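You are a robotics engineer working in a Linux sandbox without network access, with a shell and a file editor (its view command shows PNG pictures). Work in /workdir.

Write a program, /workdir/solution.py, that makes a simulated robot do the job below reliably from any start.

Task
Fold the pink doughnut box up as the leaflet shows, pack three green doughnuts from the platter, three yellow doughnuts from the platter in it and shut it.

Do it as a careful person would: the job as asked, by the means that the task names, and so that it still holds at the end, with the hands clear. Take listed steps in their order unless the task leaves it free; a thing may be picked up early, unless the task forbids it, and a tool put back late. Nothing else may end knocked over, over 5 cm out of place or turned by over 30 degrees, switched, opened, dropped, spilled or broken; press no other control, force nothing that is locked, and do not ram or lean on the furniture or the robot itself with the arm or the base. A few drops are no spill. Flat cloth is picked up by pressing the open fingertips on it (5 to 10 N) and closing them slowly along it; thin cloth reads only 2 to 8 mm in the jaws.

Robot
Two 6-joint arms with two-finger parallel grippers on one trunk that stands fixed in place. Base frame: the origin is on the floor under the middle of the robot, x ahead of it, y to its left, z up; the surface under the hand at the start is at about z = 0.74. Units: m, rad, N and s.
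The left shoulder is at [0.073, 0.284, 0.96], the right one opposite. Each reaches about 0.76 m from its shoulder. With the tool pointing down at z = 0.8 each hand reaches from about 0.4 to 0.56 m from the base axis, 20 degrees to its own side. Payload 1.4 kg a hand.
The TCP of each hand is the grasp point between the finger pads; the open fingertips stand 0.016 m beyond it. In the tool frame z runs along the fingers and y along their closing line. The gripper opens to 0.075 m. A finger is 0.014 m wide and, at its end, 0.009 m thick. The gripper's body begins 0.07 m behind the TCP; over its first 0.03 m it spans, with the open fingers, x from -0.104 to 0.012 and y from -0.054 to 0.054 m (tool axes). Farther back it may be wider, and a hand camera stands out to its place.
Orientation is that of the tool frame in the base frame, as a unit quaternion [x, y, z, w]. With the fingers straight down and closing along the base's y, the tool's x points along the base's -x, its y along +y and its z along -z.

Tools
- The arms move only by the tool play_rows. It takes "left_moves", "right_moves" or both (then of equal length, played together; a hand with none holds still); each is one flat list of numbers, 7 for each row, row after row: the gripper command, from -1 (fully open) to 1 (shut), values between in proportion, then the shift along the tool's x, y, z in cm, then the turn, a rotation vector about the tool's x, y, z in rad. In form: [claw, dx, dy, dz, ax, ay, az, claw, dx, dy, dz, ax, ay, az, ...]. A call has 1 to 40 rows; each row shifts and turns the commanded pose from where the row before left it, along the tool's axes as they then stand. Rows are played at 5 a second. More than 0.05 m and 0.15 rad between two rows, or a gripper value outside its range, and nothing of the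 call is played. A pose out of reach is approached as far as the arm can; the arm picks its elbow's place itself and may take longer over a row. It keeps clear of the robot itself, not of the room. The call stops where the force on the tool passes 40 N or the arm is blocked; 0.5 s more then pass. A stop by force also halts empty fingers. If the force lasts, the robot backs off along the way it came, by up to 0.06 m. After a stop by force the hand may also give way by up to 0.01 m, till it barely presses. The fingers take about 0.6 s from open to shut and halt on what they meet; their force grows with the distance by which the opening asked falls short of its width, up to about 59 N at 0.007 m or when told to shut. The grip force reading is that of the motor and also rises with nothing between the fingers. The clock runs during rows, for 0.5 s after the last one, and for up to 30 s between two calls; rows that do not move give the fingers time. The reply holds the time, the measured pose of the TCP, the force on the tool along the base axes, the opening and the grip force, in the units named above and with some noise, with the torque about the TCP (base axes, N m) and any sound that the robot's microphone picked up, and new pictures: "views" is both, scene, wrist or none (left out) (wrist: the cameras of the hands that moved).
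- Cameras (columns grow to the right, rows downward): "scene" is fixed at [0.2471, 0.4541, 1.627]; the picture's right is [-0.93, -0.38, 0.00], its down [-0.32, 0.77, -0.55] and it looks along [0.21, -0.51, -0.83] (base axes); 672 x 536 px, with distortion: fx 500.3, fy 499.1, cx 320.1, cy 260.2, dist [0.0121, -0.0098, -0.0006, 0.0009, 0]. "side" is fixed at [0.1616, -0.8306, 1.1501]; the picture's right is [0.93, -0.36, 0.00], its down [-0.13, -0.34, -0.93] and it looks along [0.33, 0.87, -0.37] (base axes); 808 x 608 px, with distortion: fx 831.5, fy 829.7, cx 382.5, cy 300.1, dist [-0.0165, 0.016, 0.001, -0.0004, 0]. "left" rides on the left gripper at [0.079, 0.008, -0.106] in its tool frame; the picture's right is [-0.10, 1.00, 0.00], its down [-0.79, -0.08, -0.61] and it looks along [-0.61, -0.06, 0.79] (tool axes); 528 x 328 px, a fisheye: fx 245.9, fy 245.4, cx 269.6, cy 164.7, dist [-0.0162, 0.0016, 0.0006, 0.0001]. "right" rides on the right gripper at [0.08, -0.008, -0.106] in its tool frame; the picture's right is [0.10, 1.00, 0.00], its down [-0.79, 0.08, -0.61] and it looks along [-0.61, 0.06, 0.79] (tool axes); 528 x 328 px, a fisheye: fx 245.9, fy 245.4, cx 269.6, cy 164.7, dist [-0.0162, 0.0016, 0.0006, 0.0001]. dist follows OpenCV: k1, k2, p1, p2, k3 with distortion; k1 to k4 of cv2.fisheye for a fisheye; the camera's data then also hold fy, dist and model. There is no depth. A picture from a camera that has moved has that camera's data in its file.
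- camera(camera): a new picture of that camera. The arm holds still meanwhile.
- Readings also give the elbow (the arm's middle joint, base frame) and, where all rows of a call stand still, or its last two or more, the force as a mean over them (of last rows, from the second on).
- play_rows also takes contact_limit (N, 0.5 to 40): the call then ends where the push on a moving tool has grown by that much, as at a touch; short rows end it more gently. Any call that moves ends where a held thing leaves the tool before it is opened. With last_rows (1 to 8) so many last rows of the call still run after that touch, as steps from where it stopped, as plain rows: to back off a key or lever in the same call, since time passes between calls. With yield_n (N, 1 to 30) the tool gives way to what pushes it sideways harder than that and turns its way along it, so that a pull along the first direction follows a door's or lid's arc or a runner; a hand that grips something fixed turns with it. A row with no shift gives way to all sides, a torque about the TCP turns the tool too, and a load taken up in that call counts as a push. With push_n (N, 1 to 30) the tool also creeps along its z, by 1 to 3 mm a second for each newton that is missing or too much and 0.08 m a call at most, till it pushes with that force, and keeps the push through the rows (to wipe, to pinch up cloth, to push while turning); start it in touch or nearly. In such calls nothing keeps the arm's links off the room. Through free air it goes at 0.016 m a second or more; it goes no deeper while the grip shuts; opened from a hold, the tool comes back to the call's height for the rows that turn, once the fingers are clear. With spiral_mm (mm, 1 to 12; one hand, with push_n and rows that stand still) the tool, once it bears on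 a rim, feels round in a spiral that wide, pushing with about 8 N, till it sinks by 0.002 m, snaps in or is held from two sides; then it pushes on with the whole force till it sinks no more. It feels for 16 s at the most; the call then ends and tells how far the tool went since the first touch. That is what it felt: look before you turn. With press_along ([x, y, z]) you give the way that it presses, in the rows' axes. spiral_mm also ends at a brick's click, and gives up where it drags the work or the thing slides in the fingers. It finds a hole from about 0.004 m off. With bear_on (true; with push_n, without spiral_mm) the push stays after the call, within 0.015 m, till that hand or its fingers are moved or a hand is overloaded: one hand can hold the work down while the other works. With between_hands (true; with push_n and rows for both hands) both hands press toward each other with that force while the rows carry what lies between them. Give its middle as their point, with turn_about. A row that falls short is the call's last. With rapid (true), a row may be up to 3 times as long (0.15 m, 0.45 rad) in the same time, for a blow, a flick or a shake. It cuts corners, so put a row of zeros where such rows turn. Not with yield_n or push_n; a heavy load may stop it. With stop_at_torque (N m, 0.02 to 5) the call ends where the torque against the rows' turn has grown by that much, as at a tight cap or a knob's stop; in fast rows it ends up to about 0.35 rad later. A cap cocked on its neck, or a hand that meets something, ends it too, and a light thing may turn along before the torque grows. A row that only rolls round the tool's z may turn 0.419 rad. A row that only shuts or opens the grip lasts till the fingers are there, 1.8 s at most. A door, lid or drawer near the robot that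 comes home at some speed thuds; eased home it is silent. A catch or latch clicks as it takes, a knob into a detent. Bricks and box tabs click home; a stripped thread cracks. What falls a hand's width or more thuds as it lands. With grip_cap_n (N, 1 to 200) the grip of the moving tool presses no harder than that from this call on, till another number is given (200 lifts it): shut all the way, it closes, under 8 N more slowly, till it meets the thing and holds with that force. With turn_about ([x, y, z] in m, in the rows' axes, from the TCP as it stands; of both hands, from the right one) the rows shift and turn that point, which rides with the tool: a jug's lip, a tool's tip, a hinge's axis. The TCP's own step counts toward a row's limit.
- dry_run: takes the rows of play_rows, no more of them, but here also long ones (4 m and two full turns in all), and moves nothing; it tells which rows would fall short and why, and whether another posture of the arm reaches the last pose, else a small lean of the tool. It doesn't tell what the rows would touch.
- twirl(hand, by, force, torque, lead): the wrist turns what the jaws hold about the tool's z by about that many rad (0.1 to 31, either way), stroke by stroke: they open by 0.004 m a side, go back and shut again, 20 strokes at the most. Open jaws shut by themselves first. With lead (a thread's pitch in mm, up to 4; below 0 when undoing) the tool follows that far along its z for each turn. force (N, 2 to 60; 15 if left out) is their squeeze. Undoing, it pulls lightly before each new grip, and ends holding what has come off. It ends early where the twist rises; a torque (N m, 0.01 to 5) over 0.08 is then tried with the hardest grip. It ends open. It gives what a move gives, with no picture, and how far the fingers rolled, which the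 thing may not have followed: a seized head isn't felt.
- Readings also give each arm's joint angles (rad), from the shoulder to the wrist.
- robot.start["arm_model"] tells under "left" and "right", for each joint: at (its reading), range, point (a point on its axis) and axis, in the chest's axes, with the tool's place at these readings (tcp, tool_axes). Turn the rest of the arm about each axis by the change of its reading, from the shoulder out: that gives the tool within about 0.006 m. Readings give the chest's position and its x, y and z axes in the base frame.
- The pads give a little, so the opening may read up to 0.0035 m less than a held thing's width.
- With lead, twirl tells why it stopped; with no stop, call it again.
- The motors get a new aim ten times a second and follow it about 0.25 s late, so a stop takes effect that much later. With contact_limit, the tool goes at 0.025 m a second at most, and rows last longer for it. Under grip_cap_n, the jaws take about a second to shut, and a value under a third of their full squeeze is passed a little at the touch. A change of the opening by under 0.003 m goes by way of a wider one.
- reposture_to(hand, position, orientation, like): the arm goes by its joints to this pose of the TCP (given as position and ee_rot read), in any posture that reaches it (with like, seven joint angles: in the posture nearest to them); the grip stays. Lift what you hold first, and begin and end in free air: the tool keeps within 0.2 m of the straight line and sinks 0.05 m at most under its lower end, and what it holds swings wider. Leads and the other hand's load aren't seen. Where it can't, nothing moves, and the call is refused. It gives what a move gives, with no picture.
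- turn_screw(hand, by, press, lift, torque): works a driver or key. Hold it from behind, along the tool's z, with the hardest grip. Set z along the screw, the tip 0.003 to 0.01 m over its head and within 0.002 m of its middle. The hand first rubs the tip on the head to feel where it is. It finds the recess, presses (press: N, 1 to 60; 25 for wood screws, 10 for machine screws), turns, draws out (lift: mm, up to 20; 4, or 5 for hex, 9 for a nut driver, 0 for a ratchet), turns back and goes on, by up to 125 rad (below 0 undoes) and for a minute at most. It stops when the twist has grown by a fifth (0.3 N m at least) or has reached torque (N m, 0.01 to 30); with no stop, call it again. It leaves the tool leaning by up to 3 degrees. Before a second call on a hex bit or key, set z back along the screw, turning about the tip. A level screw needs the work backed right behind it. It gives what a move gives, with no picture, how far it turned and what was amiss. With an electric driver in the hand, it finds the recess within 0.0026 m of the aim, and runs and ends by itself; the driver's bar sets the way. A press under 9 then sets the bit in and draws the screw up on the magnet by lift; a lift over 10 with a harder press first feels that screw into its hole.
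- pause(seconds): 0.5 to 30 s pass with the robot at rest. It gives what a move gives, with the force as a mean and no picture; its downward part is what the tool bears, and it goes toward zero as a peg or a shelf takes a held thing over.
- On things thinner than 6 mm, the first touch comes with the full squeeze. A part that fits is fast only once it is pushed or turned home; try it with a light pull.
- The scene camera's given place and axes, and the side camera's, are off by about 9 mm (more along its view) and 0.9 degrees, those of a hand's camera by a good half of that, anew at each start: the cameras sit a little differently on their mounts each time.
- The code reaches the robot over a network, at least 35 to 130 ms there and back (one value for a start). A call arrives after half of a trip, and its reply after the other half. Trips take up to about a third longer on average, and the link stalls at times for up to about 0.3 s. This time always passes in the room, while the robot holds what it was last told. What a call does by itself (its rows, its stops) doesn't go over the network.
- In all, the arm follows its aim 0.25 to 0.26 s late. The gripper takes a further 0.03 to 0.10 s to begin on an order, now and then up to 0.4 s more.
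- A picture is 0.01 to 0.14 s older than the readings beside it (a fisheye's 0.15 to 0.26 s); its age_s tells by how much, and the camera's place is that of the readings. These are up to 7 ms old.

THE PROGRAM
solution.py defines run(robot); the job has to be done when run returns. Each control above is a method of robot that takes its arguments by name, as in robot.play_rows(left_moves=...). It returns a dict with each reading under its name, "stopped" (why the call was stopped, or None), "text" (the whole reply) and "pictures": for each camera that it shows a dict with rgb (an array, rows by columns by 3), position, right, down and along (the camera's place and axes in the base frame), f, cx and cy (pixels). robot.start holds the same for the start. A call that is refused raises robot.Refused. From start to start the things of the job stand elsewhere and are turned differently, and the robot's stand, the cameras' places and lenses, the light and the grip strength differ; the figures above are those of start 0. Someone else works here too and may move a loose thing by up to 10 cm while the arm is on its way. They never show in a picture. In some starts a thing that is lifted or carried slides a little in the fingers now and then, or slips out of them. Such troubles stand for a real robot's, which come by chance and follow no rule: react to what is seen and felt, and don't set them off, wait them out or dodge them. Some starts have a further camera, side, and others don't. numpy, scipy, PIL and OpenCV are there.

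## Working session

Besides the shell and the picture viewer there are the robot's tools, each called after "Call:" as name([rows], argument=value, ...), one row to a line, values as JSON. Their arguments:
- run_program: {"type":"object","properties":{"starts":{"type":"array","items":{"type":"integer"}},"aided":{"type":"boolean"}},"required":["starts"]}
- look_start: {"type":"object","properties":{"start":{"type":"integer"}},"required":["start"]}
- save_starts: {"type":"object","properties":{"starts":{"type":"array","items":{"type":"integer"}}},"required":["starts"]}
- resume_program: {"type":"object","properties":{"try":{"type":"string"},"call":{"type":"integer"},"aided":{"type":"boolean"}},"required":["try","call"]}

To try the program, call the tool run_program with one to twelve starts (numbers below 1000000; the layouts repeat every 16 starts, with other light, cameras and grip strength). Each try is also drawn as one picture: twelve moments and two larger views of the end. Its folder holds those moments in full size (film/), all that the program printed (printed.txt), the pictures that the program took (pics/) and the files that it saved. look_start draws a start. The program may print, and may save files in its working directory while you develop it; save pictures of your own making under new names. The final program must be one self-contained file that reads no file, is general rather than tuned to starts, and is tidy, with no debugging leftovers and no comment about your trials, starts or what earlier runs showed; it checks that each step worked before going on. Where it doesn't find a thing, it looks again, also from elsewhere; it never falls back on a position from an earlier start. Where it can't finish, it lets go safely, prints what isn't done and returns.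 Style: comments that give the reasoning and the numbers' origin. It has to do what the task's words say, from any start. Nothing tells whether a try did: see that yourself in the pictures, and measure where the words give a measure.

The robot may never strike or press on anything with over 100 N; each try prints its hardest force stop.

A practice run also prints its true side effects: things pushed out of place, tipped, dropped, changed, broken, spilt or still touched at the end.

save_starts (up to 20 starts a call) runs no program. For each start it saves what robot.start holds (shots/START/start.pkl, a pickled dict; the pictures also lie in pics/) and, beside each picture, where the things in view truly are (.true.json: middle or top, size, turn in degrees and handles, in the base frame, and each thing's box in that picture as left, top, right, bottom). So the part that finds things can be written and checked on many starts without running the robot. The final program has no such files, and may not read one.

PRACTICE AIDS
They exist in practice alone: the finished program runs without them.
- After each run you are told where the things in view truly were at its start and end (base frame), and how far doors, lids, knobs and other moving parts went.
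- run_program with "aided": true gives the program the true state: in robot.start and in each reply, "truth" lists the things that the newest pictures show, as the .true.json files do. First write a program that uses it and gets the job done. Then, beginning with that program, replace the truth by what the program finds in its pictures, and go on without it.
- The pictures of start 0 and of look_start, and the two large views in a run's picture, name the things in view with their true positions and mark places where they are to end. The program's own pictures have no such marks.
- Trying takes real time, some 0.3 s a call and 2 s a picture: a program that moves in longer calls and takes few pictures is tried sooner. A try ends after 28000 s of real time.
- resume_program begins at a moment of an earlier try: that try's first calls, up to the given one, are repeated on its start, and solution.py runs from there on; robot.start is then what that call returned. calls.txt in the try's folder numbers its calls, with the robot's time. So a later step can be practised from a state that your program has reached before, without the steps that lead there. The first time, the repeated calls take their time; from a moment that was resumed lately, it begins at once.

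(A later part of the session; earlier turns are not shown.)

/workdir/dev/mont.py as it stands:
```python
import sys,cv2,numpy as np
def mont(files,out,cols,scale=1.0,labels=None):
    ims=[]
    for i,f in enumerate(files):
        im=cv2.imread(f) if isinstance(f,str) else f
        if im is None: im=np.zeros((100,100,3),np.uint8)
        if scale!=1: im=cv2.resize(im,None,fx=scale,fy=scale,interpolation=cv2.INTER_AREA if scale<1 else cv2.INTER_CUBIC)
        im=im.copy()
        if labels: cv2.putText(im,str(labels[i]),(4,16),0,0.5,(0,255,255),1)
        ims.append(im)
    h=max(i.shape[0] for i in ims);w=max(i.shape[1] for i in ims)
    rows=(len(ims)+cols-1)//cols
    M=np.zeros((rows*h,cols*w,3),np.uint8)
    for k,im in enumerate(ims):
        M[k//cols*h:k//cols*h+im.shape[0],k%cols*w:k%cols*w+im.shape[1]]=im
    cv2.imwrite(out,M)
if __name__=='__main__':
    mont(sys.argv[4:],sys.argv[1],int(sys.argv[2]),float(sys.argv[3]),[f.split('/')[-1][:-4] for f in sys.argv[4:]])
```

Call:
run_program(starts=[1058,1060,1062,1063,1068,1070,1071,1072,1073,1077,1080,1083])

```text
start 1058: the program ran to its end; ended at 1102 s after 315 calls; force stops 1, the hardest at 40 N; side effects: none; picture: runs/106_start1058/film.png
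truly, at the start (base frame, m): pink doughnut box middle [0.403, 0.178, 0.741], turned -12.0 degrees; green doughnut middle [0.382, -0.198, 0.755], turned -28.0 degrees; pink doughnut box inside top [0.403, 0.18, 0.743], turned -12.0 degrees; green doughnut middle [0.276, -0.167, 0.755], turned 119.0 degrees; green doughnut middle [0.413, -0.092, 0.755], turned 43.0 degrees; yellow doughnut middle [0.45, -0.16, 0.755], turned 114.0 degrees; yellow doughnut middle [0.314, -0.236, 0.755], turned -170.0 degrees; yellow doughnut middle [0.344, -0.13, 0.755], turned -99.0 degrees; pink doughnut box left front ear middle [0.25, 0.1, 0.741], turned to -0.0 degrees (shut 90.0, open 0.0); pink doughnut box front wall middle [0.381, 0.074, 0.741], turned to -0.0 degrees (shut 90.0, open 0.0); pink doughnut box left side middle [0.272, 0.205, 0.741], turned to 0.0 degrees (shut 90.0, open 0.0); pink doughnut box wall top middle [0.376, 0.047, 0.741], turned to -0.0 degrees (shut 90.0, open 0.0); pink doughnut box inner wall middle [0.37, 0.02, 0.741], turned to -0.0 degrees (shut 90.0, open 0.0); platter middle [0.363, -0.164, 0.746], turned -61.0 degrees; pink doughnut box left back ear middle [0.294, 0.309, 0.741], turned to 0.0 degrees (shut 90.0, open 0.0); pink doughnut box back wall middle [0.424, 0.282, 0.741], turned to -0.0 degrees (shut 90.0, open 0.0)
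truly, at the end (base frame, m): pink doughnut box middle [0.34, 0.072, 0.741], turned -3.0 degrees; green doughnut middle [0.406, 0.109, 0.754], turned 83.0 degrees; pink doughnut box inside top [0.34, 0.074, 0.743], turned -3.0 degrees; green doughnut middle [0.271, 0.111, 0.754], turned -149.0 degrees; green doughnut middle [0.401, 0.042, 0.754], turned -16.0 degrees; yellow doughnut middle [0.275, 0.044, 0.754], turned 99.0 degrees; yellow doughnut middle [0.34, 0.105, 0.754], turned -70.0 degrees; yellow doughnut middle [0.335, 0.044, 0.754], turned 160.0 degrees; purple t-shirt middle [0.375, -0.523, 0.77]; washing basket middle [0.37, -0.515, 0.762], turned -90.0 degrees; platter middle [0.361, -0.163, 0.746], turned -61.0 degrees; pink doughnut box left back ear middle [0.263, 0.155, 0.766], turned to 89.4 degrees (shut 90.0, open 0.0); pink doughnut box back wall middle [0.344, 0.155, 0.766], turned to 87.3 degrees (shut 90.0, open 0.0); pink doughnut box wall top middle [0.336, -0.006, 0.791], turned to 82.0 degrees (shut 90.0, open 0.0); pink doughnut box front wall middle [0.336, -0.009, 0.766], turned to 89.5 degrees (shut 90.0, open 0.0); pink doughnut box inner wall middle [0.336, -0.002, 0.767], turned to 97.1 degrees (shut 90.0, open 0.0)
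truly, parts that move: pink doughnut box left front ear turns from 90 (shut) to 0 (open) degrees: -0 at the start, -31.7 to 143.7 on the way, 89.6 at the end; pink doughnut box front wall turns from 90 (shut) to 0 (open) degrees: -0 at the start, -0 to 90.8 on the way, 89.5 at the end; pink doughnut box left side turns from 90 (shut) to 0 (open) degrees: 0 at the start, 0 to 149 on the way, 89.2 at the end; pink doughnut box wall top turns from 90 (shut) to 0 (open) degrees: -0 at the start, -0 to 98 on the way, 82 at the end; pink doughnut box inner wall turns from 90 (shut) to 0 (open) degrees: -0 at the start, -0 to 107.8 on the way, 97.1 at the end; pink doughnut box left back ear turns from 90 (shut) to 0 (open) degrees: 0 at the start, -32.2 to 144.6 on the way, 89.4 at the end; pink doughnut box back wall turns from 90 (shut) to 0 (open) degrees: -0 at the start, -1.6 to 90.5 on the way, 87.3 at the end; pink doughnut box left lid wing turns from 90 (shut) to 0 (open) degrees: 0 at the start, 0 to 146.6 on the way, 87.8 at the end
The box is folded, holds three green and three yellow doughnuts, and is shut.

start 1060: the program ran to its end; ended at 1157 s after 323 calls; force stops 0; side effects: none; picture: runs/106_start1060/film.png
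truly, at the start (base frame, m): pink doughnut box middle [0.452, 0.09, 0.741], turned 17.0 degrees; green doughnut middle [0.57, -0.253, 0.755], turned -11.0 degrees; pink doughnut box inside top [0.451, 0.092, 0.743], turned 17.0 degrees; green doughnut middle [0.429, -0.187, 0.755], turned 65.0 degrees; green doughnut middle [0.466, -0.291, 0.755], turned -82.0 degrees; yellow doughnut middle [0.499, -0.22, 0.755], turned -153.0 degrees; yellow doughnut middle [0.396, -0.258, 0.755], turned 136.0 degrees; yellow doughnut middle [0.537, -0.324, 0.755], turned 60.0 degrees; pink doughnut box left side middle [0.324, 0.052, 0.741], turned to 0.0 degrees (shut 90.0, open 0.0); pink doughnut box left front ear middle [0.355, -0.051, 0.741], turned to -0.0 degrees (shut 90.0, open 0.0); pink doughnut box left back ear middle [0.294, 0.153, 0.741], turned to 0.0 degrees (shut 90.0, open 0.0); pink doughnut box front wall middle [0.482, -0.012, 0.741], turned to -0.0 degrees (shut 90.0, open 0.0); pink doughnut box wall top middle [0.49, -0.038, 0.741], turned to -0.0 degrees (shut 90.0, open 0.0); pink doughnut box back wall middle [0.421, 0.192, 0.741], turned to -0.0 degrees (shut 90.0, open 0.0); pink doughnut box inner wall middle [0.498, -0.065, 0.741], turned to -0.0 degrees (shut 90.0, open 0.0); purple t-shirt middle [0.425, -0.573, 0.77]
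truly, at the end (base frame, m): pink doughnut box middle [0.35, 0.053, 0.741], turned -3.0 degrees; green doughnut middle [0.416, 0.084, 0.754], turned 94.0 degrees; pink doughnut box inside top [0.35, 0.055, 0.743], turned -3.0 degrees; green doughnut middle [0.281, 0.092, 0.754], turned 139.0 degrees; green doughnut middle [0.41, 0.027, 0.754], turned 93.0 degrees; yellow doughnut middle [0.282, 0.027, 0.754], turned -2.0 degrees; yellow doughnut middle [0.345, 0.088, 0.754], turned -77.0 degrees; yellow doughnut middle [0.35, 0.02, 0.754], turned 77.0 degrees; platter middle [0.483, -0.255, 0.746], turned -115.0 degrees; purple t-shirt middle [0.425, -0.573, 0.77]; washing basket middle [0.42, -0.565, 0.762], turned -90.0 degrees; pink doughnut box wall top middle [0.346, -0.025, 0.791], turned to 84.0 degrees (shut 90.0, open 0.0); pink doughnut box left front ear middle [0.266, -0.022, 0.766], turned to 89.6 degrees (shut 90.0, open 0.0); pink doughnut box front wall middle [0.346, -0.028, 0.766], turned to 89.4 degrees (shut 90.0, open 0.0); pink doughnut box inner wall middle [0.346, -0.021, 0.767], turned to 95.2 degrees (shut 90.0, open 0.0); pink doughnut box lid flap middle [0.346, -0.017, 0.773], turned to 87.8 degrees (shut 90.0, open 0.0)
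truly, parts that move: pink doughnut box left side turns from 90 (shut) to 0 (open) degrees: 0 at the start, 0 to 148.6 on the way, 89.1 at the end; pink doughnut box left front ear turns from 90 (shut) to 0 (open) degrees: -0 at the start, -30 to 141.2 on the way, 89.6 at the end; pink doughnut box left back ear turns from 90 (shut) to 0 (open) degrees: 0 at the start, -30.5 to 144.9 on the way, 84.8 at the end; pink doughnut box front wall turns from 90 (shut) to 0 (open) degrees: -0 at the start, -0 to 91.1 on the way, 89.4 at the end; pink doughnut box wall top turns from 90 (shut) to 0 (open) degrees: -0 at the start, -0 to 97.8 on the way, 84 at the end; pink doughnut box back wall turns from 90 (shut) to 0 (open) degrees: -0 at the start, -1.6 to 90.5 on the way, 90.5 at the end; pink doughnut box inner wall turns from 90 (shut) to 0 (open) degrees: -0 at the start, -0 to 102 on the way, 95.2 at the end; pink doughnut box left lid wing turns from 90 (shut) to 0 (open) degrees: 0 at the start, 0 to 147 on the way, 87.8 at the end
The box is folded, holds three green and three yellow doughnuts, and is shut.

start 1062: the program ran to its end; ended at 1224 s after 347 calls; force stops 4, the hardest at 40 N; side effects: none; picture: runs/106_start1062/film.png
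truly, at the start (base frame, m): pink doughnut box middle [0.411, 0.333, 0.741], turned 7.0 degrees; green doughnut middle [0.388, -0.13, 0.755], turned -53.0 degrees; pink doughnut box inside top [0.41, 0.335, 0.743], turned 7.0 degrees; green doughnut middle [0.305, -0.057, 0.755], turned 94.0 degrees; green doughnut middle [0.46, -0.046, 0.755], turned 18.0 degrees; yellow doughnut middle [0.383, -0.052, 0.755], turned -124.0 degrees; yellow doughnut middle [0.31, -0.135, 0.755], turned 165.0 degrees; yellow doughnut middle [0.466, -0.124, 0.755], turned 89.0 degrees; purple t-shirt middle [0.375, -0.473, 0.77]; washing basket middle [0.37, -0.465, 0.762], turned -90.0 degrees; pink doughnut box left front ear middle [0.291, 0.21, 0.741], turned to -0.0 degrees (shut 90.0, open 0.0); pink doughnut box wall top middle [0.427, 0.2, 0.741], turned to -0.0 degrees (shut 90.0, open 0.0); pink doughnut box inner wall middle [0.431, 0.173, 0.741], turned to -0.0 degrees (shut 90.0, open 0.0); pink doughnut box front wall middle [0.424, 0.227, 0.741], turned to -0.0 degrees (shut 90.0, open 0.0); pink doughnut box left side middle [0.278, 0.316, 0.741], turned to 0.0 degrees (shut 90.0, open 0.0); pink doughnut box right front ear middle [0.556, 0.243, 0.741], turned to -0.0 degrees (shut 90.0, open 0.0)
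truly, at the end (base frame, m): pink doughnut box middle [0.359, 0.098, 0.741], turned -3.0 degrees; green doughnut middle [0.415, 0.135, 0.754], turned -80.0 degrees; pink doughnut box inside top [0.359, 0.099, 0.743], turned -3.0 degrees; green doughnut middle [0.29, 0.14, 0.754], turned -131.0 degrees; green doughnut middle [0.425, 0.07, 0.754], turned 16.0 degrees; yellow doughnut middle [0.288, 0.069, 0.754], turned -2.0 degrees; yellow doughnut middle [0.357, 0.129, 0.754], turned 130.0 degrees; yellow doughnut middle [0.356, 0.073, 0.754], turned 164.0 degrees; purple t-shirt middle [0.375, -0.473, 0.77]; washing basket middle [0.37, -0.465, 0.762], turned -90.0 degrees; platter middle [0.387, -0.091, 0.746], turned -86.0 degrees; pink doughnut box left back ear middle [0.281, 0.181, 0.766], turned to 89.6 degrees (shut 90.0, open 0.0); pink doughnut box back wall middle [0.363, 0.179, 0.766], turned to 89.7 degrees (shut 90.0, open 0.0); pink doughnut box right back ear middle [0.444, 0.171, 0.766], turned to 89.6 degrees (shut 90.0, open 0.0); pink doughnut box wall top middle [0.354, 0.019, 0.791], turned to 81.2 degrees (shut 90.0, open 0.0); pink doughnut box front wall middle [0.354, 0.016, 0.766], turned to 89.5 degrees (shut 90.0, open 0.0)
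truly, parts that move: pink doughnut box left front ear turns from 90 (shut) to 0 (open) degrees: -0 at the start, -26.3 to 141.5 on the way, 89.6 at the end; pink doughnut box wall top turns from 90 (shut) to 0 (open) degrees: -0 at the start, -0 to 97.5 on the way, 81.2 at the end; pink doughnut box inner wall turns from 90 (shut) to 0 (open) degrees: -0 at the start, -0 to 102.1 on the way, 97.9 at the end; pink doughnut box front wall turns from 90 (shut) to 0 (open) degrees: -0 at the start, -0 to 91.7 on the way, 89.5 at the end; pink doughnut box left side turns from 90 (shut) to 0 (open) degrees: 0 at the start, 0 to 147 on the way, 89.5 at the end; pink doughnut box right front ear turns from 90 (shut) to 0 (open) degrees: -0 at the start, -43 to 131.3 on the way, 89.6 at the end; pink doughnut box left back ear turns from 90 (shut) to 0 (open) degrees: 0 at the start, -26.7 to 145.3 on the way, 89.6 at the end; pink doughnut box back wall turns from 90 (shut) to 0 (open) degrees: -0 at the start, -1.6 to 90.5 on the way, 89.7 at the end
The box is folded, holds three green and three yellow doughnuts, and is shut.

start 1063: the program ran to its end; ended at 1269 s after 363 calls; force stops 1, the hardest at 40 N; side effects: none; picture: runs/106_start1063/film.png
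truly, at the start (base frame, m): pink doughnut box middle [0.395, 0.204, 0.741], turned 2.0 degrees; green doughnut middle [0.479, -0.09, 0.755], turned 1.0 degrees; pink doughnut box inside top [0.395, 0.206, 0.743], turned 2.0 degrees; green doughnut middle [0.385, -0.148, 0.755], turned -70.0 degrees; green doughnut middle [0.327, -0.054, 0.755], turned 77.0 degrees; yellow doughnut middle [0.309, -0.13, 0.755], turned 148.0 degrees; yellow doughnut middle [0.461, -0.166, 0.755], turned 72.0 degrees; yellow doughnut middle [0.403, -0.072, 0.755], turned -141.0 degrees; pink doughnut box left side middle [0.262, 0.2, 0.741], turned to 0.0 degrees (shut 90.0, open 0.0); pink doughnut box front wall middle [0.398, 0.098, 0.741], turned to -0.0 degrees (shut 90.0, open 0.0); pink doughnut box wall top middle [0.399, 0.07, 0.741], turned to -0.0 degrees (shut 90.0, open 0.0); pink doughnut box left front ear middle [0.265, 0.093, 0.741], turned to -0.0 degrees (shut 90.0, open 0.0); pink doughnut box back wall middle [0.393, 0.31, 0.741], turned to -0.0 degrees (shut 90.0, open 0.0); pink doughnut box inner wall middle [0.4, 0.042, 0.741], turned to -0.0 degrees (shut 90.0, open 0.0); pink doughnut box left back ear middle [0.259, 0.306, 0.741], turned to 0.0 degrees (shut 90.0, open 0.0); platter middle [0.394, -0.11, 0.746], turned -103.0 degrees
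truly, at the end (base frame, m): pink doughnut box middle [0.34, 0.095, 0.741], turned -4.0 degrees; green doughnut middle [0.405, 0.12, 0.754], turned -86.0 degrees; pink doughnut box inside top [0.34, 0.096, 0.743], turned -4.0 degrees; green doughnut middle [0.273, 0.136, 0.754], turned 137.0 degrees; green doughnut middle [0.397, 0.062, 0.754], turned 107.0 degrees; yellow doughnut middle [0.274, 0.068, 0.754], turned 86.0 degrees; yellow doughnut middle [0.351, 0.123, 0.754], turned 143.0 degrees; yellow doughnut middle [0.335, 0.063, 0.754], turned 166.0 degrees; purple t-shirt middle [0.375, -0.473, 0.77]; washing basket middle [0.37, -0.465, 0.762], turned -90.0 degrees; pink doughnut box left back ear middle [0.263, 0.178, 0.766], turned to 89.4 degrees (shut 90.0, open 0.0); pink doughnut box back wall middle [0.345, 0.177, 0.766], turned to 87.3 degrees (shut 90.0, open 0.0); platter middle [0.394, -0.11, 0.746], turned -103.0 degrees; pink doughnut box right back ear middle [0.426, 0.168, 0.766], turned to 89.4 degrees (shut 90.0, open 0.0); pink doughnut box lid middle [0.34, 0.102, 0.792], turned to 91.8 degrees (shut 90.0, open 0.0); pink doughnut box left lid wing middle [0.235, 0.105, 0.773], turned to 87.8 degrees (shut 90.0, open 0.0)
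truly, parts that move: pink doughnut box left side turns from 90 (shut) to 0 (open) degrees: 0 at the start, 0 to 148.3 on the way, 89 at the end; pink doughnut box front wall turns from 90 (shut) to 0 (open) degrees: -0 at the start, -0 to 90.6 on the way, 89.5 at the end; pink doughnut box wall top turns from 90 (shut) to 0 (open) degrees: -0 at the start, -0 to 97.4 on the way, 82.6 at the end; pink doughnut box left front ear turns from 90 (shut) to 0 (open) degrees: -0 at the start, -28.8 to 145.4 on the way, 89.6 at the end; pink doughnut box back wall turns from 90 (shut) to 0 (open) degrees: -0 at the start, -1.6 to 90.5 on the way, 87.3 at the end; pink doughnut box inner wall turns from 90 (shut) to 0 (open) degrees: -0 at the start, -0 to 109.2 on the way, 96.5 at the end; pink doughnut box left back ear turns from 90 (shut) to 0 (open) degrees: 0 at the start, -29.3 to 144.7 on the way, 89.4 at the end; pink doughnut box left lid wing turns from 90 (shut) to 0 (open) degrees: 0 at the start, 0 to 146.3 on the way, 87.8 at the end
The box is folded, holds three green and three yellow doughnuts, and is shut.

start 1068: the program ran to its end; ended at 1189 s after 339 calls; force stops 1, the hardest at 40 N; side effects: none; picture: runs/106_start1068/film.png
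truly, at the start (base frame, m): pink doughnut box middle [0.399, 0.234, 0.741], turned -7.0 degrees; green doughnut middle [0.421, -0.054, 0.755], turned 114.0 degrees; pink doughnut box inside top [0.399, 0.236, 0.743], turned -7.0 degrees; green doughnut middle [0.448, -0.207, 0.755], turned -170.0 degrees; green doughnut middle [0.511, -0.117, 0.755], turned 43.0 degrees; yellow doughnut middle [0.525, -0.193, 0.755], turned -99.0 degrees; yellow doughnut middle [0.435, -0.13, 0.755], turned -28.0 degrees; yellow doughnut middle [0.498, -0.04, 0.755], turned -175.0 degrees; purple t-shirt middle [0.375, -0.473, 0.77]; pink doughnut box left front ear middle [0.254, 0.143, 0.741], turned to -0.0 degrees (shut 90.0, open 0.0); pink doughnut box wall top middle [0.383, 0.101, 0.741], turned to -0.0 degrees (shut 90.0, open 0.0); pink doughnut box front wall middle [0.386, 0.129, 0.741], turned to -0.0 degrees (shut 90.0, open 0.0); pink doughnut box inner wall middle [0.38, 0.074, 0.741], turned to -0.0 degrees (shut 90.0, open 0.0); washing basket middle [0.37, -0.465, 0.762], turned -90.0 degrees; pink doughnut box left side middle [0.266, 0.25, 0.741], turned to 0.0 degrees (shut 90.0, open 0.0); pink doughnut box right front ear middle [0.519, 0.112, 0.741], turned to -0.0 degrees (shut 90.0, open 0.0)
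truly, at the end (base frame, m): pink doughnut box middle [0.348, 0.118, 0.741], turned -1.0 degrees; green doughnut middle [0.415, 0.152, 0.754], turned 29.0 degrees; pink doughnut box inside top [0.348, 0.119, 0.743], turned -1.0 degrees; green doughnut middle [0.282, 0.158, 0.754], turned 115.0 degrees; green doughnut middle [0.419, 0.092, 0.754], turned 176.0 degrees; yellow doughnut middle [0.282, 0.084, 0.754], turned 94.0 degrees; yellow doughnut middle [0.354, 0.158, 0.754], turned -129.0 degrees; yellow doughnut middle [0.35, 0.093, 0.754], turned 17.0 degrees; purple t-shirt middle [0.375, -0.473, 0.77]; washing basket middle [0.37, -0.465, 0.762], turned -90.0 degrees; pink doughnut box left back ear middle [0.267, 0.197, 0.766], turned to 89.4 degrees (shut 90.0, open 0.0); pink doughnut box back wall middle [0.349, 0.2, 0.766], turned to 87.3 degrees (shut 90.0, open 0.0); pink doughnut box right back ear middle [0.431, 0.195, 0.766], turned to 89.4 degrees (shut 90.0, open 0.0); platter middle [0.473, -0.124, 0.746], turned 10.0 degrees; pink doughnut box lid middle [0.348, 0.125, 0.792], turned to 91.8 degrees (shut 90.0, open 0.0); pink doughnut box left lid wing middle [0.243, 0.123, 0.773], turned to 87.8 degrees (shut 90.0, open 0.0)
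truly, parts that move: pink doughnut box left front ear turns from 90 (shut) to 0 (open) degrees: -0 at the start, -31.8 to 144 on the way, 89.6 at the end; pink doughnut box wall top turns from 90 (shut) to 0 (open) degrees: -0 at the start, -0 to 97.8 on the way, 79.4 at the end; pink doughnut box front wall turns from 90 (shut) to 0 (open) degrees: -0 at the start, -0 to 90.7 on the way, 89.5 at the end; pink doughnut box inner wall turns from 90 (shut) to 0 (open) degrees: -0 at the start, -0 to 109.2 on the way, 99.6 at the end; pink doughnut box left side turns from 90 (shut) to 0 (open) degrees: 0 at the start, 0 to 149 on the way, 88.9 at the end; pink doughnut box right front ear turns from 90 (shut) to 0 (open) degrees: -0 at the start, -43.1 to 138.8 on the way, 89.6 at the end; pink doughnut box left back ear turns from 90 (shut) to 0 (open) degrees: 0 at the start, -32.3 to 143.6 on the way, 89.4 at the end; pink doughnut box back wall turns from 90 (shut) to 0 (open) degrees: -0 at the start, -1.6 to 90.5 on the way, 87.3 at the end
The box is folded, holds three green and three yellow doughnuts, and is shut.

start 1070: the program ran to its end; ended at 1162 s after 335 calls; force stops 1, the hardest at 40 N; side effects: none; picture: runs/106_start1070/film.png
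truly, at the start (base frame, m): pink doughnut box middle [0.449, 0.243, 0.741], turned -5.0 degrees; green doughnut middle [0.445, -0.131, 0.755], turned -69.0 degrees; pink doughnut box inside top [0.449, 0.245, 0.743], turned -5.0 degrees; green doughnut middle [0.385, -0.039, 0.755], turned 78.0 degrees; green doughnut middle [0.537, -0.07, 0.755], turned 2.0 degrees; yellow doughnut middle [0.522, -0.147, 0.755], turned 73.0 degrees; yellow doughnut middle [0.369, -0.115, 0.755], turned 149.0 degrees; yellow doughnut middle [0.461, -0.055, 0.755], turned -140.0 degrees; platter middle [0.453, -0.093, 0.746], turned -102.0 degrees; pink doughnut box left front ear middle [0.307, 0.148, 0.741], turned to -0.0 degrees (shut 90.0, open 0.0); pink doughnut box left side middle [0.316, 0.255, 0.741], turned to 0.0 degrees (shut 90.0, open 0.0); pink doughnut box front wall middle [0.44, 0.138, 0.741], turned to -0.0 degrees (shut 90.0, open 0.0); pink doughnut box wall top middle [0.437, 0.11, 0.741], turned to -0.0 degrees (shut 90.0, open 0.0); pink doughnut box inner wall middle [0.435, 0.083, 0.741], turned to -0.0 degrees (shut 90.0, open 0.0); pink doughnut box left back ear middle [0.326, 0.361, 0.741], turned to 0.0 degrees (shut 90.0, open 0.0); purple t-shirt middle [0.425, -0.473, 0.77]
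truly, at the end (base frame, m): pink doughnut box middle [0.357, 0.098, 0.741], turned 0.0 degrees; green doughnut middle [0.418, 0.13, 0.754], turned 4.0 degrees; pink doughnut box inside top [0.357, 0.1, 0.743], turned 0.0 degrees; green doughnut middle [0.289, 0.135, 0.754], turned 132.0 degrees; green doughnut middle [0.416, 0.07, 0.754], turned 178.0 degrees; yellow doughnut middle [0.289, 0.069, 0.754], turned 11.0 degrees; yellow doughnut middle [0.355, 0.139, 0.754], turned 150.0 degrees; yellow doughnut middle [0.361, 0.071, 0.754], turned 86.0 degrees; purple t-shirt middle [0.425, -0.473, 0.77]; washing basket middle [0.42, -0.465, 0.762], turned -90.0 degrees; pink doughnut box left back ear middle [0.276, 0.177, 0.766], turned to 89.7 degrees (shut 90.0, open 0.0); platter middle [0.454, -0.093, 0.746], turned -102.0 degrees; pink doughnut box back wall middle [0.358, 0.181, 0.766], turned to 87.8 degrees (shut 90.0, open 0.0); pink doughnut box wall top middle [0.356, 0.02, 0.791], turned to 80.8 degrees (shut 90.0, open 0.0); pink doughnut box left front ear middle [0.276, 0.02, 0.766], turned to 89.6 degrees (shut 90.0, open 0.0); pink doughnut box front wall middle [0.356, 0.016, 0.766], turned to 89.5 degrees (shut 90.0, open 0.0)
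truly, parts that move: pink doughnut box left front ear turns from 90 (shut) to 0 (open) degrees: -0 at the start, -32.5 to 144.4 on the way, 89.6 at the end; pink doughnut box left side turns from 90 (shut) to 0 (open) degrees: 0 at the start, 0 to 149.2 on the way, 89.5 at the end; pink doughnut box front wall turns from 90 (shut) to 0 (open) degrees: -0 at the start, -0 to 90.8 on the way, 89.5 at the end; pink doughnut box wall top turns from 90 (shut) to 0 (open) degrees: -0 at the start, -0 to 98.3 on the way, 80.8 at the end; pink doughnut box inner wall turns from 90 (shut) to 0 (open) degrees: -0 at the start, -0 to 110.9 on the way, 98.3 at the end; pink doughnut box left back ear turns from 90 (shut) to 0 (open) degrees: 0 at the start, -33 to 145.6 on the way, 89.7 at the end; pink doughnut box left lid wing turns from 90 (shut) to 0 (open) degrees: 0 at the start, 0 to 146.4 on the way, 87.9 at the end; pink doughnut box back wall turns from 90 (shut) to 0 (open) degrees: -0 at the start, -0.2 to 90.5 on the way, 87.8 at the end
The box is folded, holds three green and three yellow doughnuts, and is shut.

start 1071: the program ran to its end; ended at 1171 s after 319 calls; force stops 0; side effects: none; picture: runs/106_start1071/film.png
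truly, at the start (base frame, m): pink doughnut box middle [0.499, 0.125, 0.741], turned -4.0 degrees; green doughnut middle [0.407, -0.294, 0.755], turned 163.0 degrees; pink doughnut box inside top [0.5, 0.127, 0.743], turned -4.0 degrees; green doughnut middle [0.452, -0.144, 0.755], turned 88.0 degrees; green doughnut middle [0.504, -0.241, 0.755], turned 16.0 degrees; yellow doughnut middle [0.482, -0.316, 0.755], turned -125.0 degrees; yellow doughnut middle [0.43, -0.219, 0.755], turned -55.0 degrees; yellow doughnut middle [0.527, -0.166, 0.755], turned 158.0 degrees; pink doughnut box left front ear middle [0.359, 0.027, 0.741], turned to -0.0 degrees (shut 90.0, open 0.0); purple t-shirt middle [0.475, -0.573, 0.77]; pink doughnut box left side middle [0.366, 0.135, 0.741], turned to 0.0 degrees (shut 90.0, open 0.0); washing basket middle [0.47, -0.565, 0.762], turned -90.0 degrees; pink doughnut box left back ear middle [0.374, 0.24, 0.741], turned to 0.0 degrees (shut 90.0, open 0.0); pink doughnut box front wall middle [0.492, 0.019, 0.741], turned to -0.0 degrees (shut 90.0, open 0.0); pink doughnut box wall top middle [0.49, -0.009, 0.741], turned to -0.0 degrees (shut 90.0, open 0.0); pink doughnut box inner wall middle [0.488, -0.036, 0.741], turned to -0.0 degrees (shut 90.0, open 0.0)
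truly, at the end (base frame, m): pink doughnut box middle [0.417, 0.066, 0.741], turned -2.0 degrees; green doughnut middle [0.475, 0.104, 0.754], turned 36.0 degrees; pink doughnut box inside top [0.417, 0.067, 0.743], turned -2.0 degrees; green doughnut middle [0.348, 0.104, 0.754], turned 118.0 degrees; green doughnut middle [0.48, 0.037, 0.754], turned 103.0 degrees; yellow doughnut middle [0.352, 0.04, 0.754], turned -96.0 degrees; yellow doughnut middle [0.419, 0.101, 0.754], turned 131.0 degrees; yellow doughnut middle [0.409, 0.033, 0.754], turned 90.0 degrees; platter middle [0.465, -0.232, 0.746], turned -16.0 degrees; purple t-shirt middle [0.475, -0.573, 0.77]; washing basket middle [0.47, -0.565, 0.762], turned -90.0 degrees; pink doughnut box left back ear middle [0.338, 0.147, 0.766], turned to 89.4 degrees (shut 90.0, open 0.0); pink doughnut box left front ear middle [0.335, -0.01, 0.766], turned to 89.6 degrees (shut 90.0, open 0.0); pink doughnut box wall top middle [0.414, -0.013, 0.791], turned to 83.5 degrees (shut 90.0, open 0.0); pink doughnut box back wall middle [0.42, 0.148, 0.766], turned to 87.4 degrees (shut 90.0, open 0.0); pink doughnut box front wall middle [0.414, -0.016, 0.766], turned to 89.4 degrees (shut 90.0, open 0.0)
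truly, parts that move: pink doughnut box left front ear turns from 90 (shut) to 0 (open) degrees: -0 at the start, -31.9 to 142.5 on the way, 89.6 at the end; pink doughnut box left side turns from 90 (shut) to 0 (open) degrees: 0 at the start, 0 to 149 on the way, 89.1 at the end; pink doughnut box left back ear turns from 90 (shut) to 0 (open) degrees: 0 at the start, -32.4 to 144.1 on the way, 89.4 at the end; pink doughnut box front wall turns from 90 (shut) to 0 (open) degrees: -0 at the start, -0 to 91 on the way, 89.4 at the end; pink doughnut box wall top turns from 90 (shut) to 0 (open) degrees: -0 at the start, -0 to 98.3 on the way, 83.5 at the end; pink doughnut box inner wall turns from 90 (shut) to 0 (open) degrees: -0 at the start, -0 to 101.9 on the way, 95.6 at the end; pink doughnut box left lid wing turns from 90 (shut) to 0 (open) degrees: 0 at the start, 0 to 147.1 on the way, 87.6 at the end; pink doughnut box lid turns from 90 (shut) to 0 (open) degrees: 0 at the start, -0.8 to 92.1 on the way, 92.1 at the end
The box is folded, holds three green and three yellow doughnuts, and is shut.

start 1072: the program ran to its end; ended at 1196 s after 329 calls; force stops 0; side effects: none; picture: runs/106_start1072/film.png
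truly, at the start (base frame, m): pink doughnut box middle [0.498, 0.026, 0.741], turned -1.0 degrees; green doughnut middle [0.426, -0.252, 0.755], turned 73.0 degrees; pink doughnut box inside top [0.498, 0.027, 0.743], turned -1.0 degrees; green doughnut middle [0.478, -0.349, 0.755], turned -74.0 degrees; green doughnut middle [0.576, -0.296, 0.755], turned -3.0 degrees; yellow doughnut middle [0.553, -0.371, 0.755], turned 68.0 degrees; yellow doughnut middle [0.501, -0.274, 0.755], turned -145.0 degrees; yellow doughnut middle [0.404, -0.326, 0.755], turned 144.0 degrees; pink doughnut box left side middle [0.364, 0.027, 0.741], turned to 0.0 degrees (shut 90.0, open 0.0); pink doughnut box left front ear middle [0.363, -0.08, 0.741], turned to -0.0 degrees (shut 90.0, open 0.0); pink doughnut box left back ear middle [0.365, 0.133, 0.741], turned to 0.0 degrees (shut 90.0, open 0.0); platter middle [0.49, -0.311, 0.746], turned -107.0 degrees; pink doughnut box front wall middle [0.497, -0.081, 0.741], turned to -0.0 degrees (shut 90.0, open 0.0); pink doughnut box wall top middle [0.496, -0.108, 0.741], turned to -0.0 degrees (shut 90.0, open 0.0); pink doughnut box inner wall middle [0.496, -0.136, 0.741], turned to -0.0 degrees (shut 90.0, open 0.0); pink doughnut box left lid wing middle [0.377, 0.237, 0.741], turned to 0.0 degrees (shut 90.0, open 0.0)
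truly, at the end (base frame, m): pink doughnut box middle [0.416, 0.069, 0.741], turned 2.0 degrees; green doughnut middle [0.481, 0.101, 0.754], turned -4.0 degrees; pink doughnut box inside top [0.415, 0.071, 0.743], turned 2.0 degrees; green doughnut middle [0.347, 0.102, 0.754], turned -136.0 degrees; green doughnut middle [0.481, 0.039, 0.754], turned 74.0 degrees; yellow doughnut middle [0.351, 0.035, 0.754], turned 7.0 degrees; yellow doughnut middle [0.412, 0.103, 0.754], turned -12.0 degrees; yellow doughnut middle [0.41, 0.038, 0.754], turned -22.0 degrees; platter middle [0.493, -0.31, 0.746], turned -107.0 degrees; pink doughnut box left front ear middle [0.338, -0.012, 0.766], turned to 89.6 degrees (shut 90.0, open 0.0); pink doughnut box wall top middle [0.418, -0.009, 0.791], turned to 81.6 degrees (shut 90.0, open 0.0); purple t-shirt middle [0.475, -0.623, 0.77]; pink doughnut box left back ear middle [0.331, 0.145, 0.766], turned to 89.4 degrees (shut 90.0, open 0.0); washing basket middle [0.47, -0.615, 0.762], turned -90.0 degrees; pink doughnut box front wall middle [0.418, -0.013, 0.766], turned to 89.5 degrees (shut 90.0, open 0.0); pink doughnut box inner wall middle [0.418, -0.006, 0.767], turned to 97.4 degrees (shut 90.0, open 0.0)
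truly, parts that move: pink doughnut box left side turns from 90 (shut) to 0 (open) degrees: 0 at the start, 0 to 150.1 on the way, 89.5 at the end; pink doughnut box left front ear turns from 90 (shut) to 0 (open) degrees: -0 at the start, -36.5 to 145.6 on the way, 89.6 at the end; pink doughnut box left back ear turns from 90 (shut) to 0 (open) degrees: 0 at the start, -36.9 to 145.3 on the way, 89.4 at the end; pink doughnut box front wall turns from 90 (shut) to 0 (open) degrees: -0 at the start, -0 to 90.8 on the way, 89.5 at the end; pink doughnut box wall top turns from 90 (shut) to 0 (open) degrees: -0 at the start, -0 to 98.5 on the way, 81.6 at the end; pink doughnut box inner wall turns from 90 (shut) to 0 (open) degrees: -0 at the start, -0 to 103.9 on the way, 97.4 at the end; pink doughnut box left lid wing turns from 90 (shut) to 0 (open) degrees: 0 at the start, 0 to 150 on the way, 88.2 at the end; pink doughnut box lid flap turns from 90 (shut) to 0 (open) degrees: 0 at the start, 0 to 127.6 on the way, 87.1 at the end
The box is folded, holds three green and three yellow doughnuts, and is shut.

start 1073: the program ran to its end; ended at 1192 s after 345 calls; force stops 3, the hardest at 40 N; side effects: none; picture: runs/106_start1073/film.png
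truly, at the start (base frame, m): pink doughnut box middle [0.381, 0.263, 0.741], turned -7.0 degrees; green doughnut middle [0.353, -0.08, 0.755], turned -164.0 degrees; pink doughnut box inside top [0.381, 0.265, 0.743], turned -7.0 degrees; green doughnut middle [0.428, 0.001, 0.755], turned 125.0 degrees; green doughnut middle [0.508, -0.074, 0.755], turned -88.0 degrees; yellow doughnut middle [0.35, -0.002, 0.755], turned -93.0 degrees; yellow doughnut middle [0.506, 0.004, 0.755], turned -17.0 degrees; yellow doughnut middle [0.43, -0.077, 0.755], turned 54.0 degrees; purple t-shirt middle [0.375, -0.423, 0.77]; washing basket middle [0.37, -0.415, 0.762], turned -90.0 degrees; pink doughnut box left front ear middle [0.235, 0.173, 0.741], turned to -0.0 degrees (shut 90.0, open 0.0); pink doughnut box front wall middle [0.368, 0.157, 0.741], turned to -0.0 degrees (shut 90.0, open 0.0); pink doughnut box wall top middle [0.364, 0.13, 0.741], turned to -0.0 degrees (shut 90.0, open 0.0); pink doughnut box inner wall middle [0.36, 0.103, 0.741], turned to -0.0 degrees (shut 90.0, open 0.0); pink doughnut box left side middle [0.249, 0.28, 0.741], turned to 0.0 degrees (shut 90.0, open 0.0); pink doughnut box right front ear middle [0.5, 0.139, 0.741], turned to -0.0 degrees (shut 90.0, open 0.0)
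truly, at the end (base frame, m): pink doughnut box middle [0.35, 0.146, 0.741], turned 3.0 degrees; green doughnut middle [0.419, 0.184, 0.754], turned -102.0 degrees; pink doughnut box inside top [0.35, 0.148, 0.743], turned 3.0 degrees; green doughnut middle [0.285, 0.185, 0.754], turned 128.0 degrees; green doughnut middle [0.422, 0.126, 0.754], turned -168.0 degrees; yellow doughnut middle [0.281, 0.112, 0.754], turned 9.0 degrees; yellow doughnut middle [0.349, 0.179, 0.754], turned -173.0 degrees; yellow doughnut middle [0.349, 0.119, 0.754], turned 58.0 degrees; purple t-shirt middle [0.375, -0.423, 0.77]; washing basket middle [0.37, -0.415, 0.762], turned -90.0 degrees; pink doughnut box left back ear middle [0.265, 0.22, 0.766], turned to 89.6 degrees (shut 90.0, open 0.0); pink doughnut box back wall middle [0.346, 0.227, 0.766], turned to 89.8 degrees (shut 90.0, open 0.0); pink doughnut box lid middle [0.35, 0.151, 0.788], turned to 92.2 degrees (shut 90.0, open 0.0); pink doughnut box left lid wing middle [0.245, 0.143, 0.769], turned to 87.8 degrees (shut 90.0, open 0.0); platter middle [0.429, -0.038, 0.746], turned 92.0 degrees; pink doughnut box left side middle [0.241, 0.14, 0.766], turned to 89.5 degrees (shut 90.0, open 0.0)
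truly, parts that move: pink doughnut box left front ear turns from 90 (shut) to 0 (open) degrees: -0 at the start, -31 to 139 on the way, 89.6 at the end; pink doughnut box front wall turns from 90 (shut) to 0 (open) degrees: -0 at the start, -0 to 91.1 on the way, 89.5 at the end; pink doughnut box wall top turns from 90 (shut) to 0 (open) degrees: -0 at the start, -0 to 97.4 on the way, 79.3 at the end; pink doughnut box inner wall turns from 90 (shut) to 0 (open) degrees: -0 at the start, -0 to 110.4 on the way, 99.7 at the end; pink doughnut box left side turns from 90 (shut) to 0 (open) degrees: 0 at the start, 0 to 148.9 on the way, 89.5 at the end; pink doughnut box right front ear turns from 90 (shut) to 0 (open) degrees: -0 at the start, -42.9 to 139 on the way, 89.6 at the end; pink doughnut box left back ear turns from 90 (shut) to 0 (open) degrees: 0 at the start, -31.5 to 143.7 on the way, 89.6 at the end; pink doughnut box back wall turns from 90 (shut) to 0 (open) degrees: -0 at the start, -1.5 to 90.5 on the way, 89.8 at the end
The box is folded, holds three green and three yellow doughnuts, and is shut.

start 1077: the program ran to its end; ended at 1097 s after 300 calls; force stops 0; side effects: none; picture: runs/106_start1077/film.png
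truly, at the start (base frame, m): pink doughnut box middle [0.394, 0.25, 0.741], turned -16.0 degrees; green doughnut middle [0.322, -0.103, 0.755], turned -179.0 degrees; pink doughnut box inside top [0.395, 0.252, 0.743], turned -16.0 degrees; green doughnut middle [0.429, -0.077, 0.755], turned -32.0 degrees; green doughnut middle [0.347, -0.21, 0.755], turned -108.0 degrees; yellow doughnut middle [0.388, -0.143, 0.755], turned 110.0 degrees; yellow doughnut middle [0.281, -0.169, 0.755], turned -37.0 degrees; yellow doughnut middle [0.363, -0.036, 0.755], turned 39.0 degrees; pink doughnut box inner wall middle [0.349, 0.095, 0.741], turned to -0.0 degrees (shut 90.0, open 0.0); platter middle [0.355, -0.123, 0.746], turned 148.0 degrees; pink doughnut box wall top middle [0.357, 0.121, 0.741], turned to -0.0 degrees (shut 90.0, open 0.0); pink doughnut box front wall middle [0.365, 0.148, 0.741], turned to -0.0 degrees (shut 90.0, open 0.0); pink doughnut box left front ear middle [0.236, 0.184, 0.741], turned to -0.0 degrees (shut 90.0, open 0.0); pink doughnut box right front ear middle [0.493, 0.11, 0.741], turned to -0.0 degrees (shut 90.0, open 0.0); pink doughnut box left side middle [0.266, 0.287, 0.741], turned to 0.0 degrees (shut 90.0, open 0.0); pink doughnut box right side middle [0.523, 0.213, 0.741], turned to 0.0 degrees (shut 90.0, open 0.0)
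truly, at the end (base frame, m): pink doughnut box middle [0.355, 0.12, 0.741], turned 1.0 degrees; green doughnut middle [0.415, 0.166, 0.754], turned -110.0 degrees; pink doughnut box inside top [0.355, 0.122, 0.743], turned 1.0 degrees; green doughnut middle [0.288, 0.156, 0.754], turned 152.0 degrees; green doughnut middle [0.42, 0.098, 0.754], turned 170.0 degrees; yellow doughnut middle [0.292, 0.087, 0.754], turned 159.0 degrees; yellow doughnut middle [0.352, 0.154, 0.754], turned 156.0 degrees; yellow doughnut middle [0.364, 0.093, 0.754], turned 175.0 degrees; purple t-shirt middle [0.375, -0.523, 0.77]; washing basket middle [0.37, -0.515, 0.762], turned -90.0 degrees; platter middle [0.353, -0.126, 0.746], turned 149.0 degrees; pink doughnut box left back ear middle [0.272, 0.197, 0.766], turned to 89.4 degrees (shut 90.0, open 0.0); pink doughnut box back wall middle [0.354, 0.203, 0.766], turned to 87.3 degrees (shut 90.0, open 0.0); pink doughnut box right back ear middle [0.435, 0.2, 0.766], turned to 89.4 degrees (shut 90.0, open 0.0); pink doughnut box lid middle [0.355, 0.127, 0.792], turned to 91.7 degrees (shut 90.0, open 0.0); pink doughnut box left lid wing middle [0.25, 0.122, 0.773], turned to 87.8 degrees (shut 90.0, open 0.0)
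truly, parts that move: pink doughnut box inner wall turns from 90 (shut) to 0 (open) degrees: -0 at the start, -0 to 110.3 on the way, 99.2 at the end; pink doughnut box wall top turns from 90 (shut) to 0 (open) degrees: -0 at the start, -0 to 97.2 on the way, 79.9 at the end; pink doughnut box front wall turns from 90 (shut) to 0 (open) degrees: -0 at the start, -0 to 90.7 on the way, 89.5 at the end; pink doughnut box left front ear turns from 90 (shut) to 0 (open) degrees: -0 at the start, -31.6 to 144.2 on the way, 89.6 at the end; pink doughnut box right front ear turns from 90 (shut) to 0 (open) degrees: -0 at the start, -43.2 to 137.4 on the way, 89.6 at the end; pink doughnut box left side turns from 90 (shut) to 0 (open) degrees: 0 at the start, 0 to 149 on the way, 89.3 at the end; pink doughnut box right side turns from 90 (shut) to 0 (open) degrees: 0 at the start, 0 to 151.8 on the way, 89.7 at the end; pink doughnut box left back ear turns from 90 (shut) to 0 (open) degrees: 0 at the start, -32.1 to 145.3 on the way, 89.4 at the end
The box is folded, holds three green and three yellow doughnuts, and is shut.

start 1080: the program ran to its end; ended at 1291 s after 366 calls; force stops 3, the hardest at 40 N; side effects: none; picture: runs/106_start1080/film.png
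truly, at the start (base frame, m): pink doughnut box middle [0.456, 0.35, 0.741], turned 4.0 degrees; green doughnut middle [0.322, 0.01, 0.755], turned 119.0 degrees; pink doughnut box inside top [0.456, 0.351, 0.743], turned 4.0 degrees; green doughnut middle [0.362, -0.141, 0.755], turned -165.0 degrees; green doughnut middle [0.417, -0.046, 0.755], turned 48.0 degrees; yellow doughnut middle [0.437, -0.121, 0.755], turned -94.0 degrees; yellow doughnut middle [0.397, 0.03, 0.755], turned -170.0 degrees; yellow doughnut middle [0.342, -0.066, 0.755], turned -23.0 degrees; pink doughnut box left front ear middle [0.329, 0.234, 0.741], turned to -0.0 degrees (shut 90.0, open 0.0); pink doughnut box wall top middle [0.464, 0.216, 0.741], turned to -0.0 degrees (shut 90.0, open 0.0); pink doughnut box inner wall middle [0.466, 0.188, 0.741], turned to -0.0 degrees (shut 90.0, open 0.0); pink doughnut box front wall middle [0.463, 0.243, 0.741], turned to -0.0 degrees (shut 90.0, open 0.0); pink doughnut box left side middle [0.323, 0.341, 0.741], turned to 0.0 degrees (shut 90.0, open 0.0); purple t-shirt middle [0.425, -0.423, 0.77]; washing basket middle [0.42, -0.415, 0.762], turned -90.0 degrees; pink doughnut box left back ear middle [0.316, 0.447, 0.741], turned to 0.0 degrees (shut 90.0, open 0.0)
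truly, at the end (base frame, m): pink doughnut box middle [0.361, 0.186, 0.741], turned 0.0 degrees; green doughnut middle [0.42, 0.22, 0.754], turned 92.0 degrees; pink doughnut box inside top [0.361, 0.187, 0.743], turned 0.0 degrees; green doughnut middle [0.295, 0.22, 0.754], turned 89.0 degrees; green doughnut middle [0.425, 0.165, 0.754], turned -165.0 degrees; yellow doughnut middle [0.293, 0.153, 0.754], turned -49.0 degrees; yellow doughnut middle [0.359, 0.22, 0.754], turned -54.0 degrees; yellow doughnut middle [0.364, 0.162, 0.754], turned -93.0 degrees; purple t-shirt middle [0.425, -0.423, 0.77]; washing basket middle [0.42, -0.415, 0.762], turned -90.0 degrees; pink doughnut box left back ear middle [0.279, 0.264, 0.766], turned to 89.4 degrees (shut 90.0, open 0.0); pink doughnut box back wall middle [0.361, 0.268, 0.766], turned to 87.3 degrees (shut 90.0, open 0.0); pink doughnut box right back ear middle [0.442, 0.264, 0.766], turned to 89.5 degrees (shut 90.0, open 0.0); pink doughnut box lid middle [0.361, 0.193, 0.792], turned to 91.8 degrees (shut 90.0, open 0.0); pink doughnut box left lid wing middle [0.256, 0.189, 0.773], turned to 87.8 degrees (shut 90.0, open 0.0); pink doughnut box left side middle [0.252, 0.185, 0.766], turned to 89.5 degrees (shut 90.0, open 0.0)
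truly, parts that move: pink doughnut box left front ear turns from 90 (shut) to 0 (open) degrees: -0 at the start, -34.1 to 141.6 on the way, 89.6 at the end; pink doughnut box wall top turns from 90 (shut) to 0 (open) degrees: -0 at the start, -0 to 97.6 on the way, 80.2 at the end; pink doughnut box inner wall turns from 90 (shut) to 0 (open) degrees: -0 at the start, -0 to 110.9 on the way, 98.8 at the end; pink doughnut box front wall turns from 90 (shut) to 0 (open) degrees: -0 at the start, -0 to 90.9 on the way, 89.5 at the end; pink doughnut box left side turns from 90 (shut) to 0 (open) degrees: 0 at the start, 0 to 149.5 on the way, 89.5 at the end; pink doughnut box left back ear turns from 90 (shut) to 0 (open) degrees: 0 at the start, -34.6 to 143.4 on the way, 89.4 at the end; pink doughnut box right front ear turns from 90 (shut) to 0 (open) degrees: -0 at the start, -42.6 to 137.5 on the way, 89.6 at the end; pink doughnut box right side turns from 90 (shut) to 0 (open) degrees: 0 at the start, 0 to 151.6 on the way, 90.6 at the end
The box is folded, holds three green and three yellow doughnuts, and is shut.

start 1083: the program ran to its end; ended at 1269 s after 351 calls; force stops 0; side effects: none; picture: runs/106_start1083/film.png
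truly, at the start (base frame, m): pink doughnut box middle [0.334, 0.189, 0.741], turned 0.0 degrees; green doughnut middle [0.349, -0.064, 0.755], turned 123.0 degrees; pink doughnut box inside top [0.334, 0.191, 0.743], turned 0.0 degrees; green doughnut middle [0.426, -0.143, 0.755], turned -90.0 degrees; green doughnut middle [0.27, -0.142, 0.755], turned -166.0 degrees; yellow doughnut middle [0.271, -0.064, 0.755], turned -95.0 degrees; yellow doughnut middle [0.348, -0.142, 0.755], turned 52.0 degrees; yellow doughnut middle [0.427, -0.065, 0.755], turned -19.0 degrees; pink doughnut box front wall middle [0.334, 0.083, 0.741], turned to -0.0 degrees (shut 90.0, open 0.0); platter middle [0.348, -0.103, 0.746], turned 90.0 degrees; pink doughnut box wall top middle [0.334, 0.055, 0.741], turned to -0.0 degrees (shut 90.0, open 0.0); pink doughnut box inner wall middle [0.334, 0.027, 0.741], turned to -0.0 degrees (shut 90.0, open 0.0); pink doughnut box left front ear middle [0.2, 0.082, 0.741], turned to -0.0 degrees (shut 90.0, open 0.0); pink doughnut box left side middle [0.201, 0.189, 0.741], turned to 0.0 degrees (shut 90.0, open 0.0); pink doughnut box right front ear middle [0.467, 0.081, 0.741], turned to -0.0 degrees (shut 90.0, open 0.0); pink doughnut box right side middle [0.468, 0.189, 0.741], turned to 0.0 degrees (shut 90.0, open 0.0)
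truly, at the end (base frame, m): pink doughnut box middle [0.36, 0.075, 0.741], turned 3.0 degrees; green doughnut middle [0.424, 0.115, 0.754], turned -104.0 degrees; pink doughnut box inside top [0.359, 0.077, 0.743], turned 3.0 degrees; green doughnut middle [0.284, 0.12, 0.754], turned 150.0 degrees; green doughnut middle [0.418, 0.055, 0.754], turned -1.0 degrees; yellow doughnut middle [0.296, 0.042, 0.754], turned -60.0 degrees; yellow doughnut middle [0.359, 0.111, 0.754], turned -73.0 degrees; yellow doughnut middle [0.355, 0.044, 0.754], turned -4.0 degrees; purple t-shirt middle [0.325, -0.473, 0.77]; washing basket middle [0.32, -0.465, 0.762], turned -90.0 degrees; platter middle [0.346, -0.105, 0.746], turned 91.0 degrees; pink doughnut box left back ear middle [0.274, 0.15, 0.766], turned to 89.4 degrees (shut 90.0, open 0.0); pink doughnut box back wall middle [0.356, 0.158, 0.766], turned to 87.3 degrees (shut 90.0, open 0.0); pink doughnut box left front ear middle [0.283, -0.007, 0.766], turned to 89.6 degrees (shut 90.0, open 0.0); pink doughnut box wall top middle [0.363, -0.003, 0.791], turned to 79.5 degrees (shut 90.0, open 0.0); pink doughnut box front wall middle [0.363, -0.007, 0.766], turned to 89.5 degrees (shut 90.0, open 0.0)
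truly, parts that move: pink doughnut box front wall turns from 90 (shut) to 0 (open) degrees: -0 at the start, -0 to 91.6 on the way, 89.5 at the end; pink doughnut box wall top turns from 90 (shut) to 0 (open) degrees: -0 at the start, -0 to 97.5 on the way, 79.5 at the end; pink doughnut box inner wall turns from 90 (shut) to 0 (open) degrees: -0 at the start, -0 to 109.3 on the way, 99.6 at the end; pink doughnut box left front ear turns from 90 (shut) to 0 (open) degrees: -0 at the start, -33.4 to 138.8 on the way, 89.6 at the end; pink doughnut box left side turns from 90 (shut) to 0 (open) degrees: 0 at the start, 0 to 149.4 on the way, 88.7 at the end; pink doughnut box right front ear turns from 90 (shut) to 0 (open) degrees: -0 at the start, -43.5 to 137.7 on the way, 89.6 at the end; pink doughnut box right side turns from 90 (shut) to 0 (open) degrees: 0 at the start, 0 to 151.8 on the way, 88.6 at the end; pink doughnut box left back ear turns from 90 (shut) to 0 (open) degrees: 0 at the start, -33.9 to 142.3 on the way, 89.4 at the end
The box is folded, holds three green and three yellow doughnuts, and is shut.
```

```bash
cd /workdir && cmp solution.py dev/final_v5.py && echo same && wc solution.py && ls -d runs/106* && python3 dev/mont.py /tmp/m.png 4 0.6 runs/106_start*/film/11_*.png
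```

```text
same
  2000  13854 102773 solution.py
runs/106_start1058
runs/106_start1060
runs/106_start1062
runs/106_start1063
runs/106_start1068
runs/106_start1070
runs/106_start1071
runs/106_start1072
runs/106_start1073
runs/106_start1077
runs/106_start1080
runs/106_start1083
```

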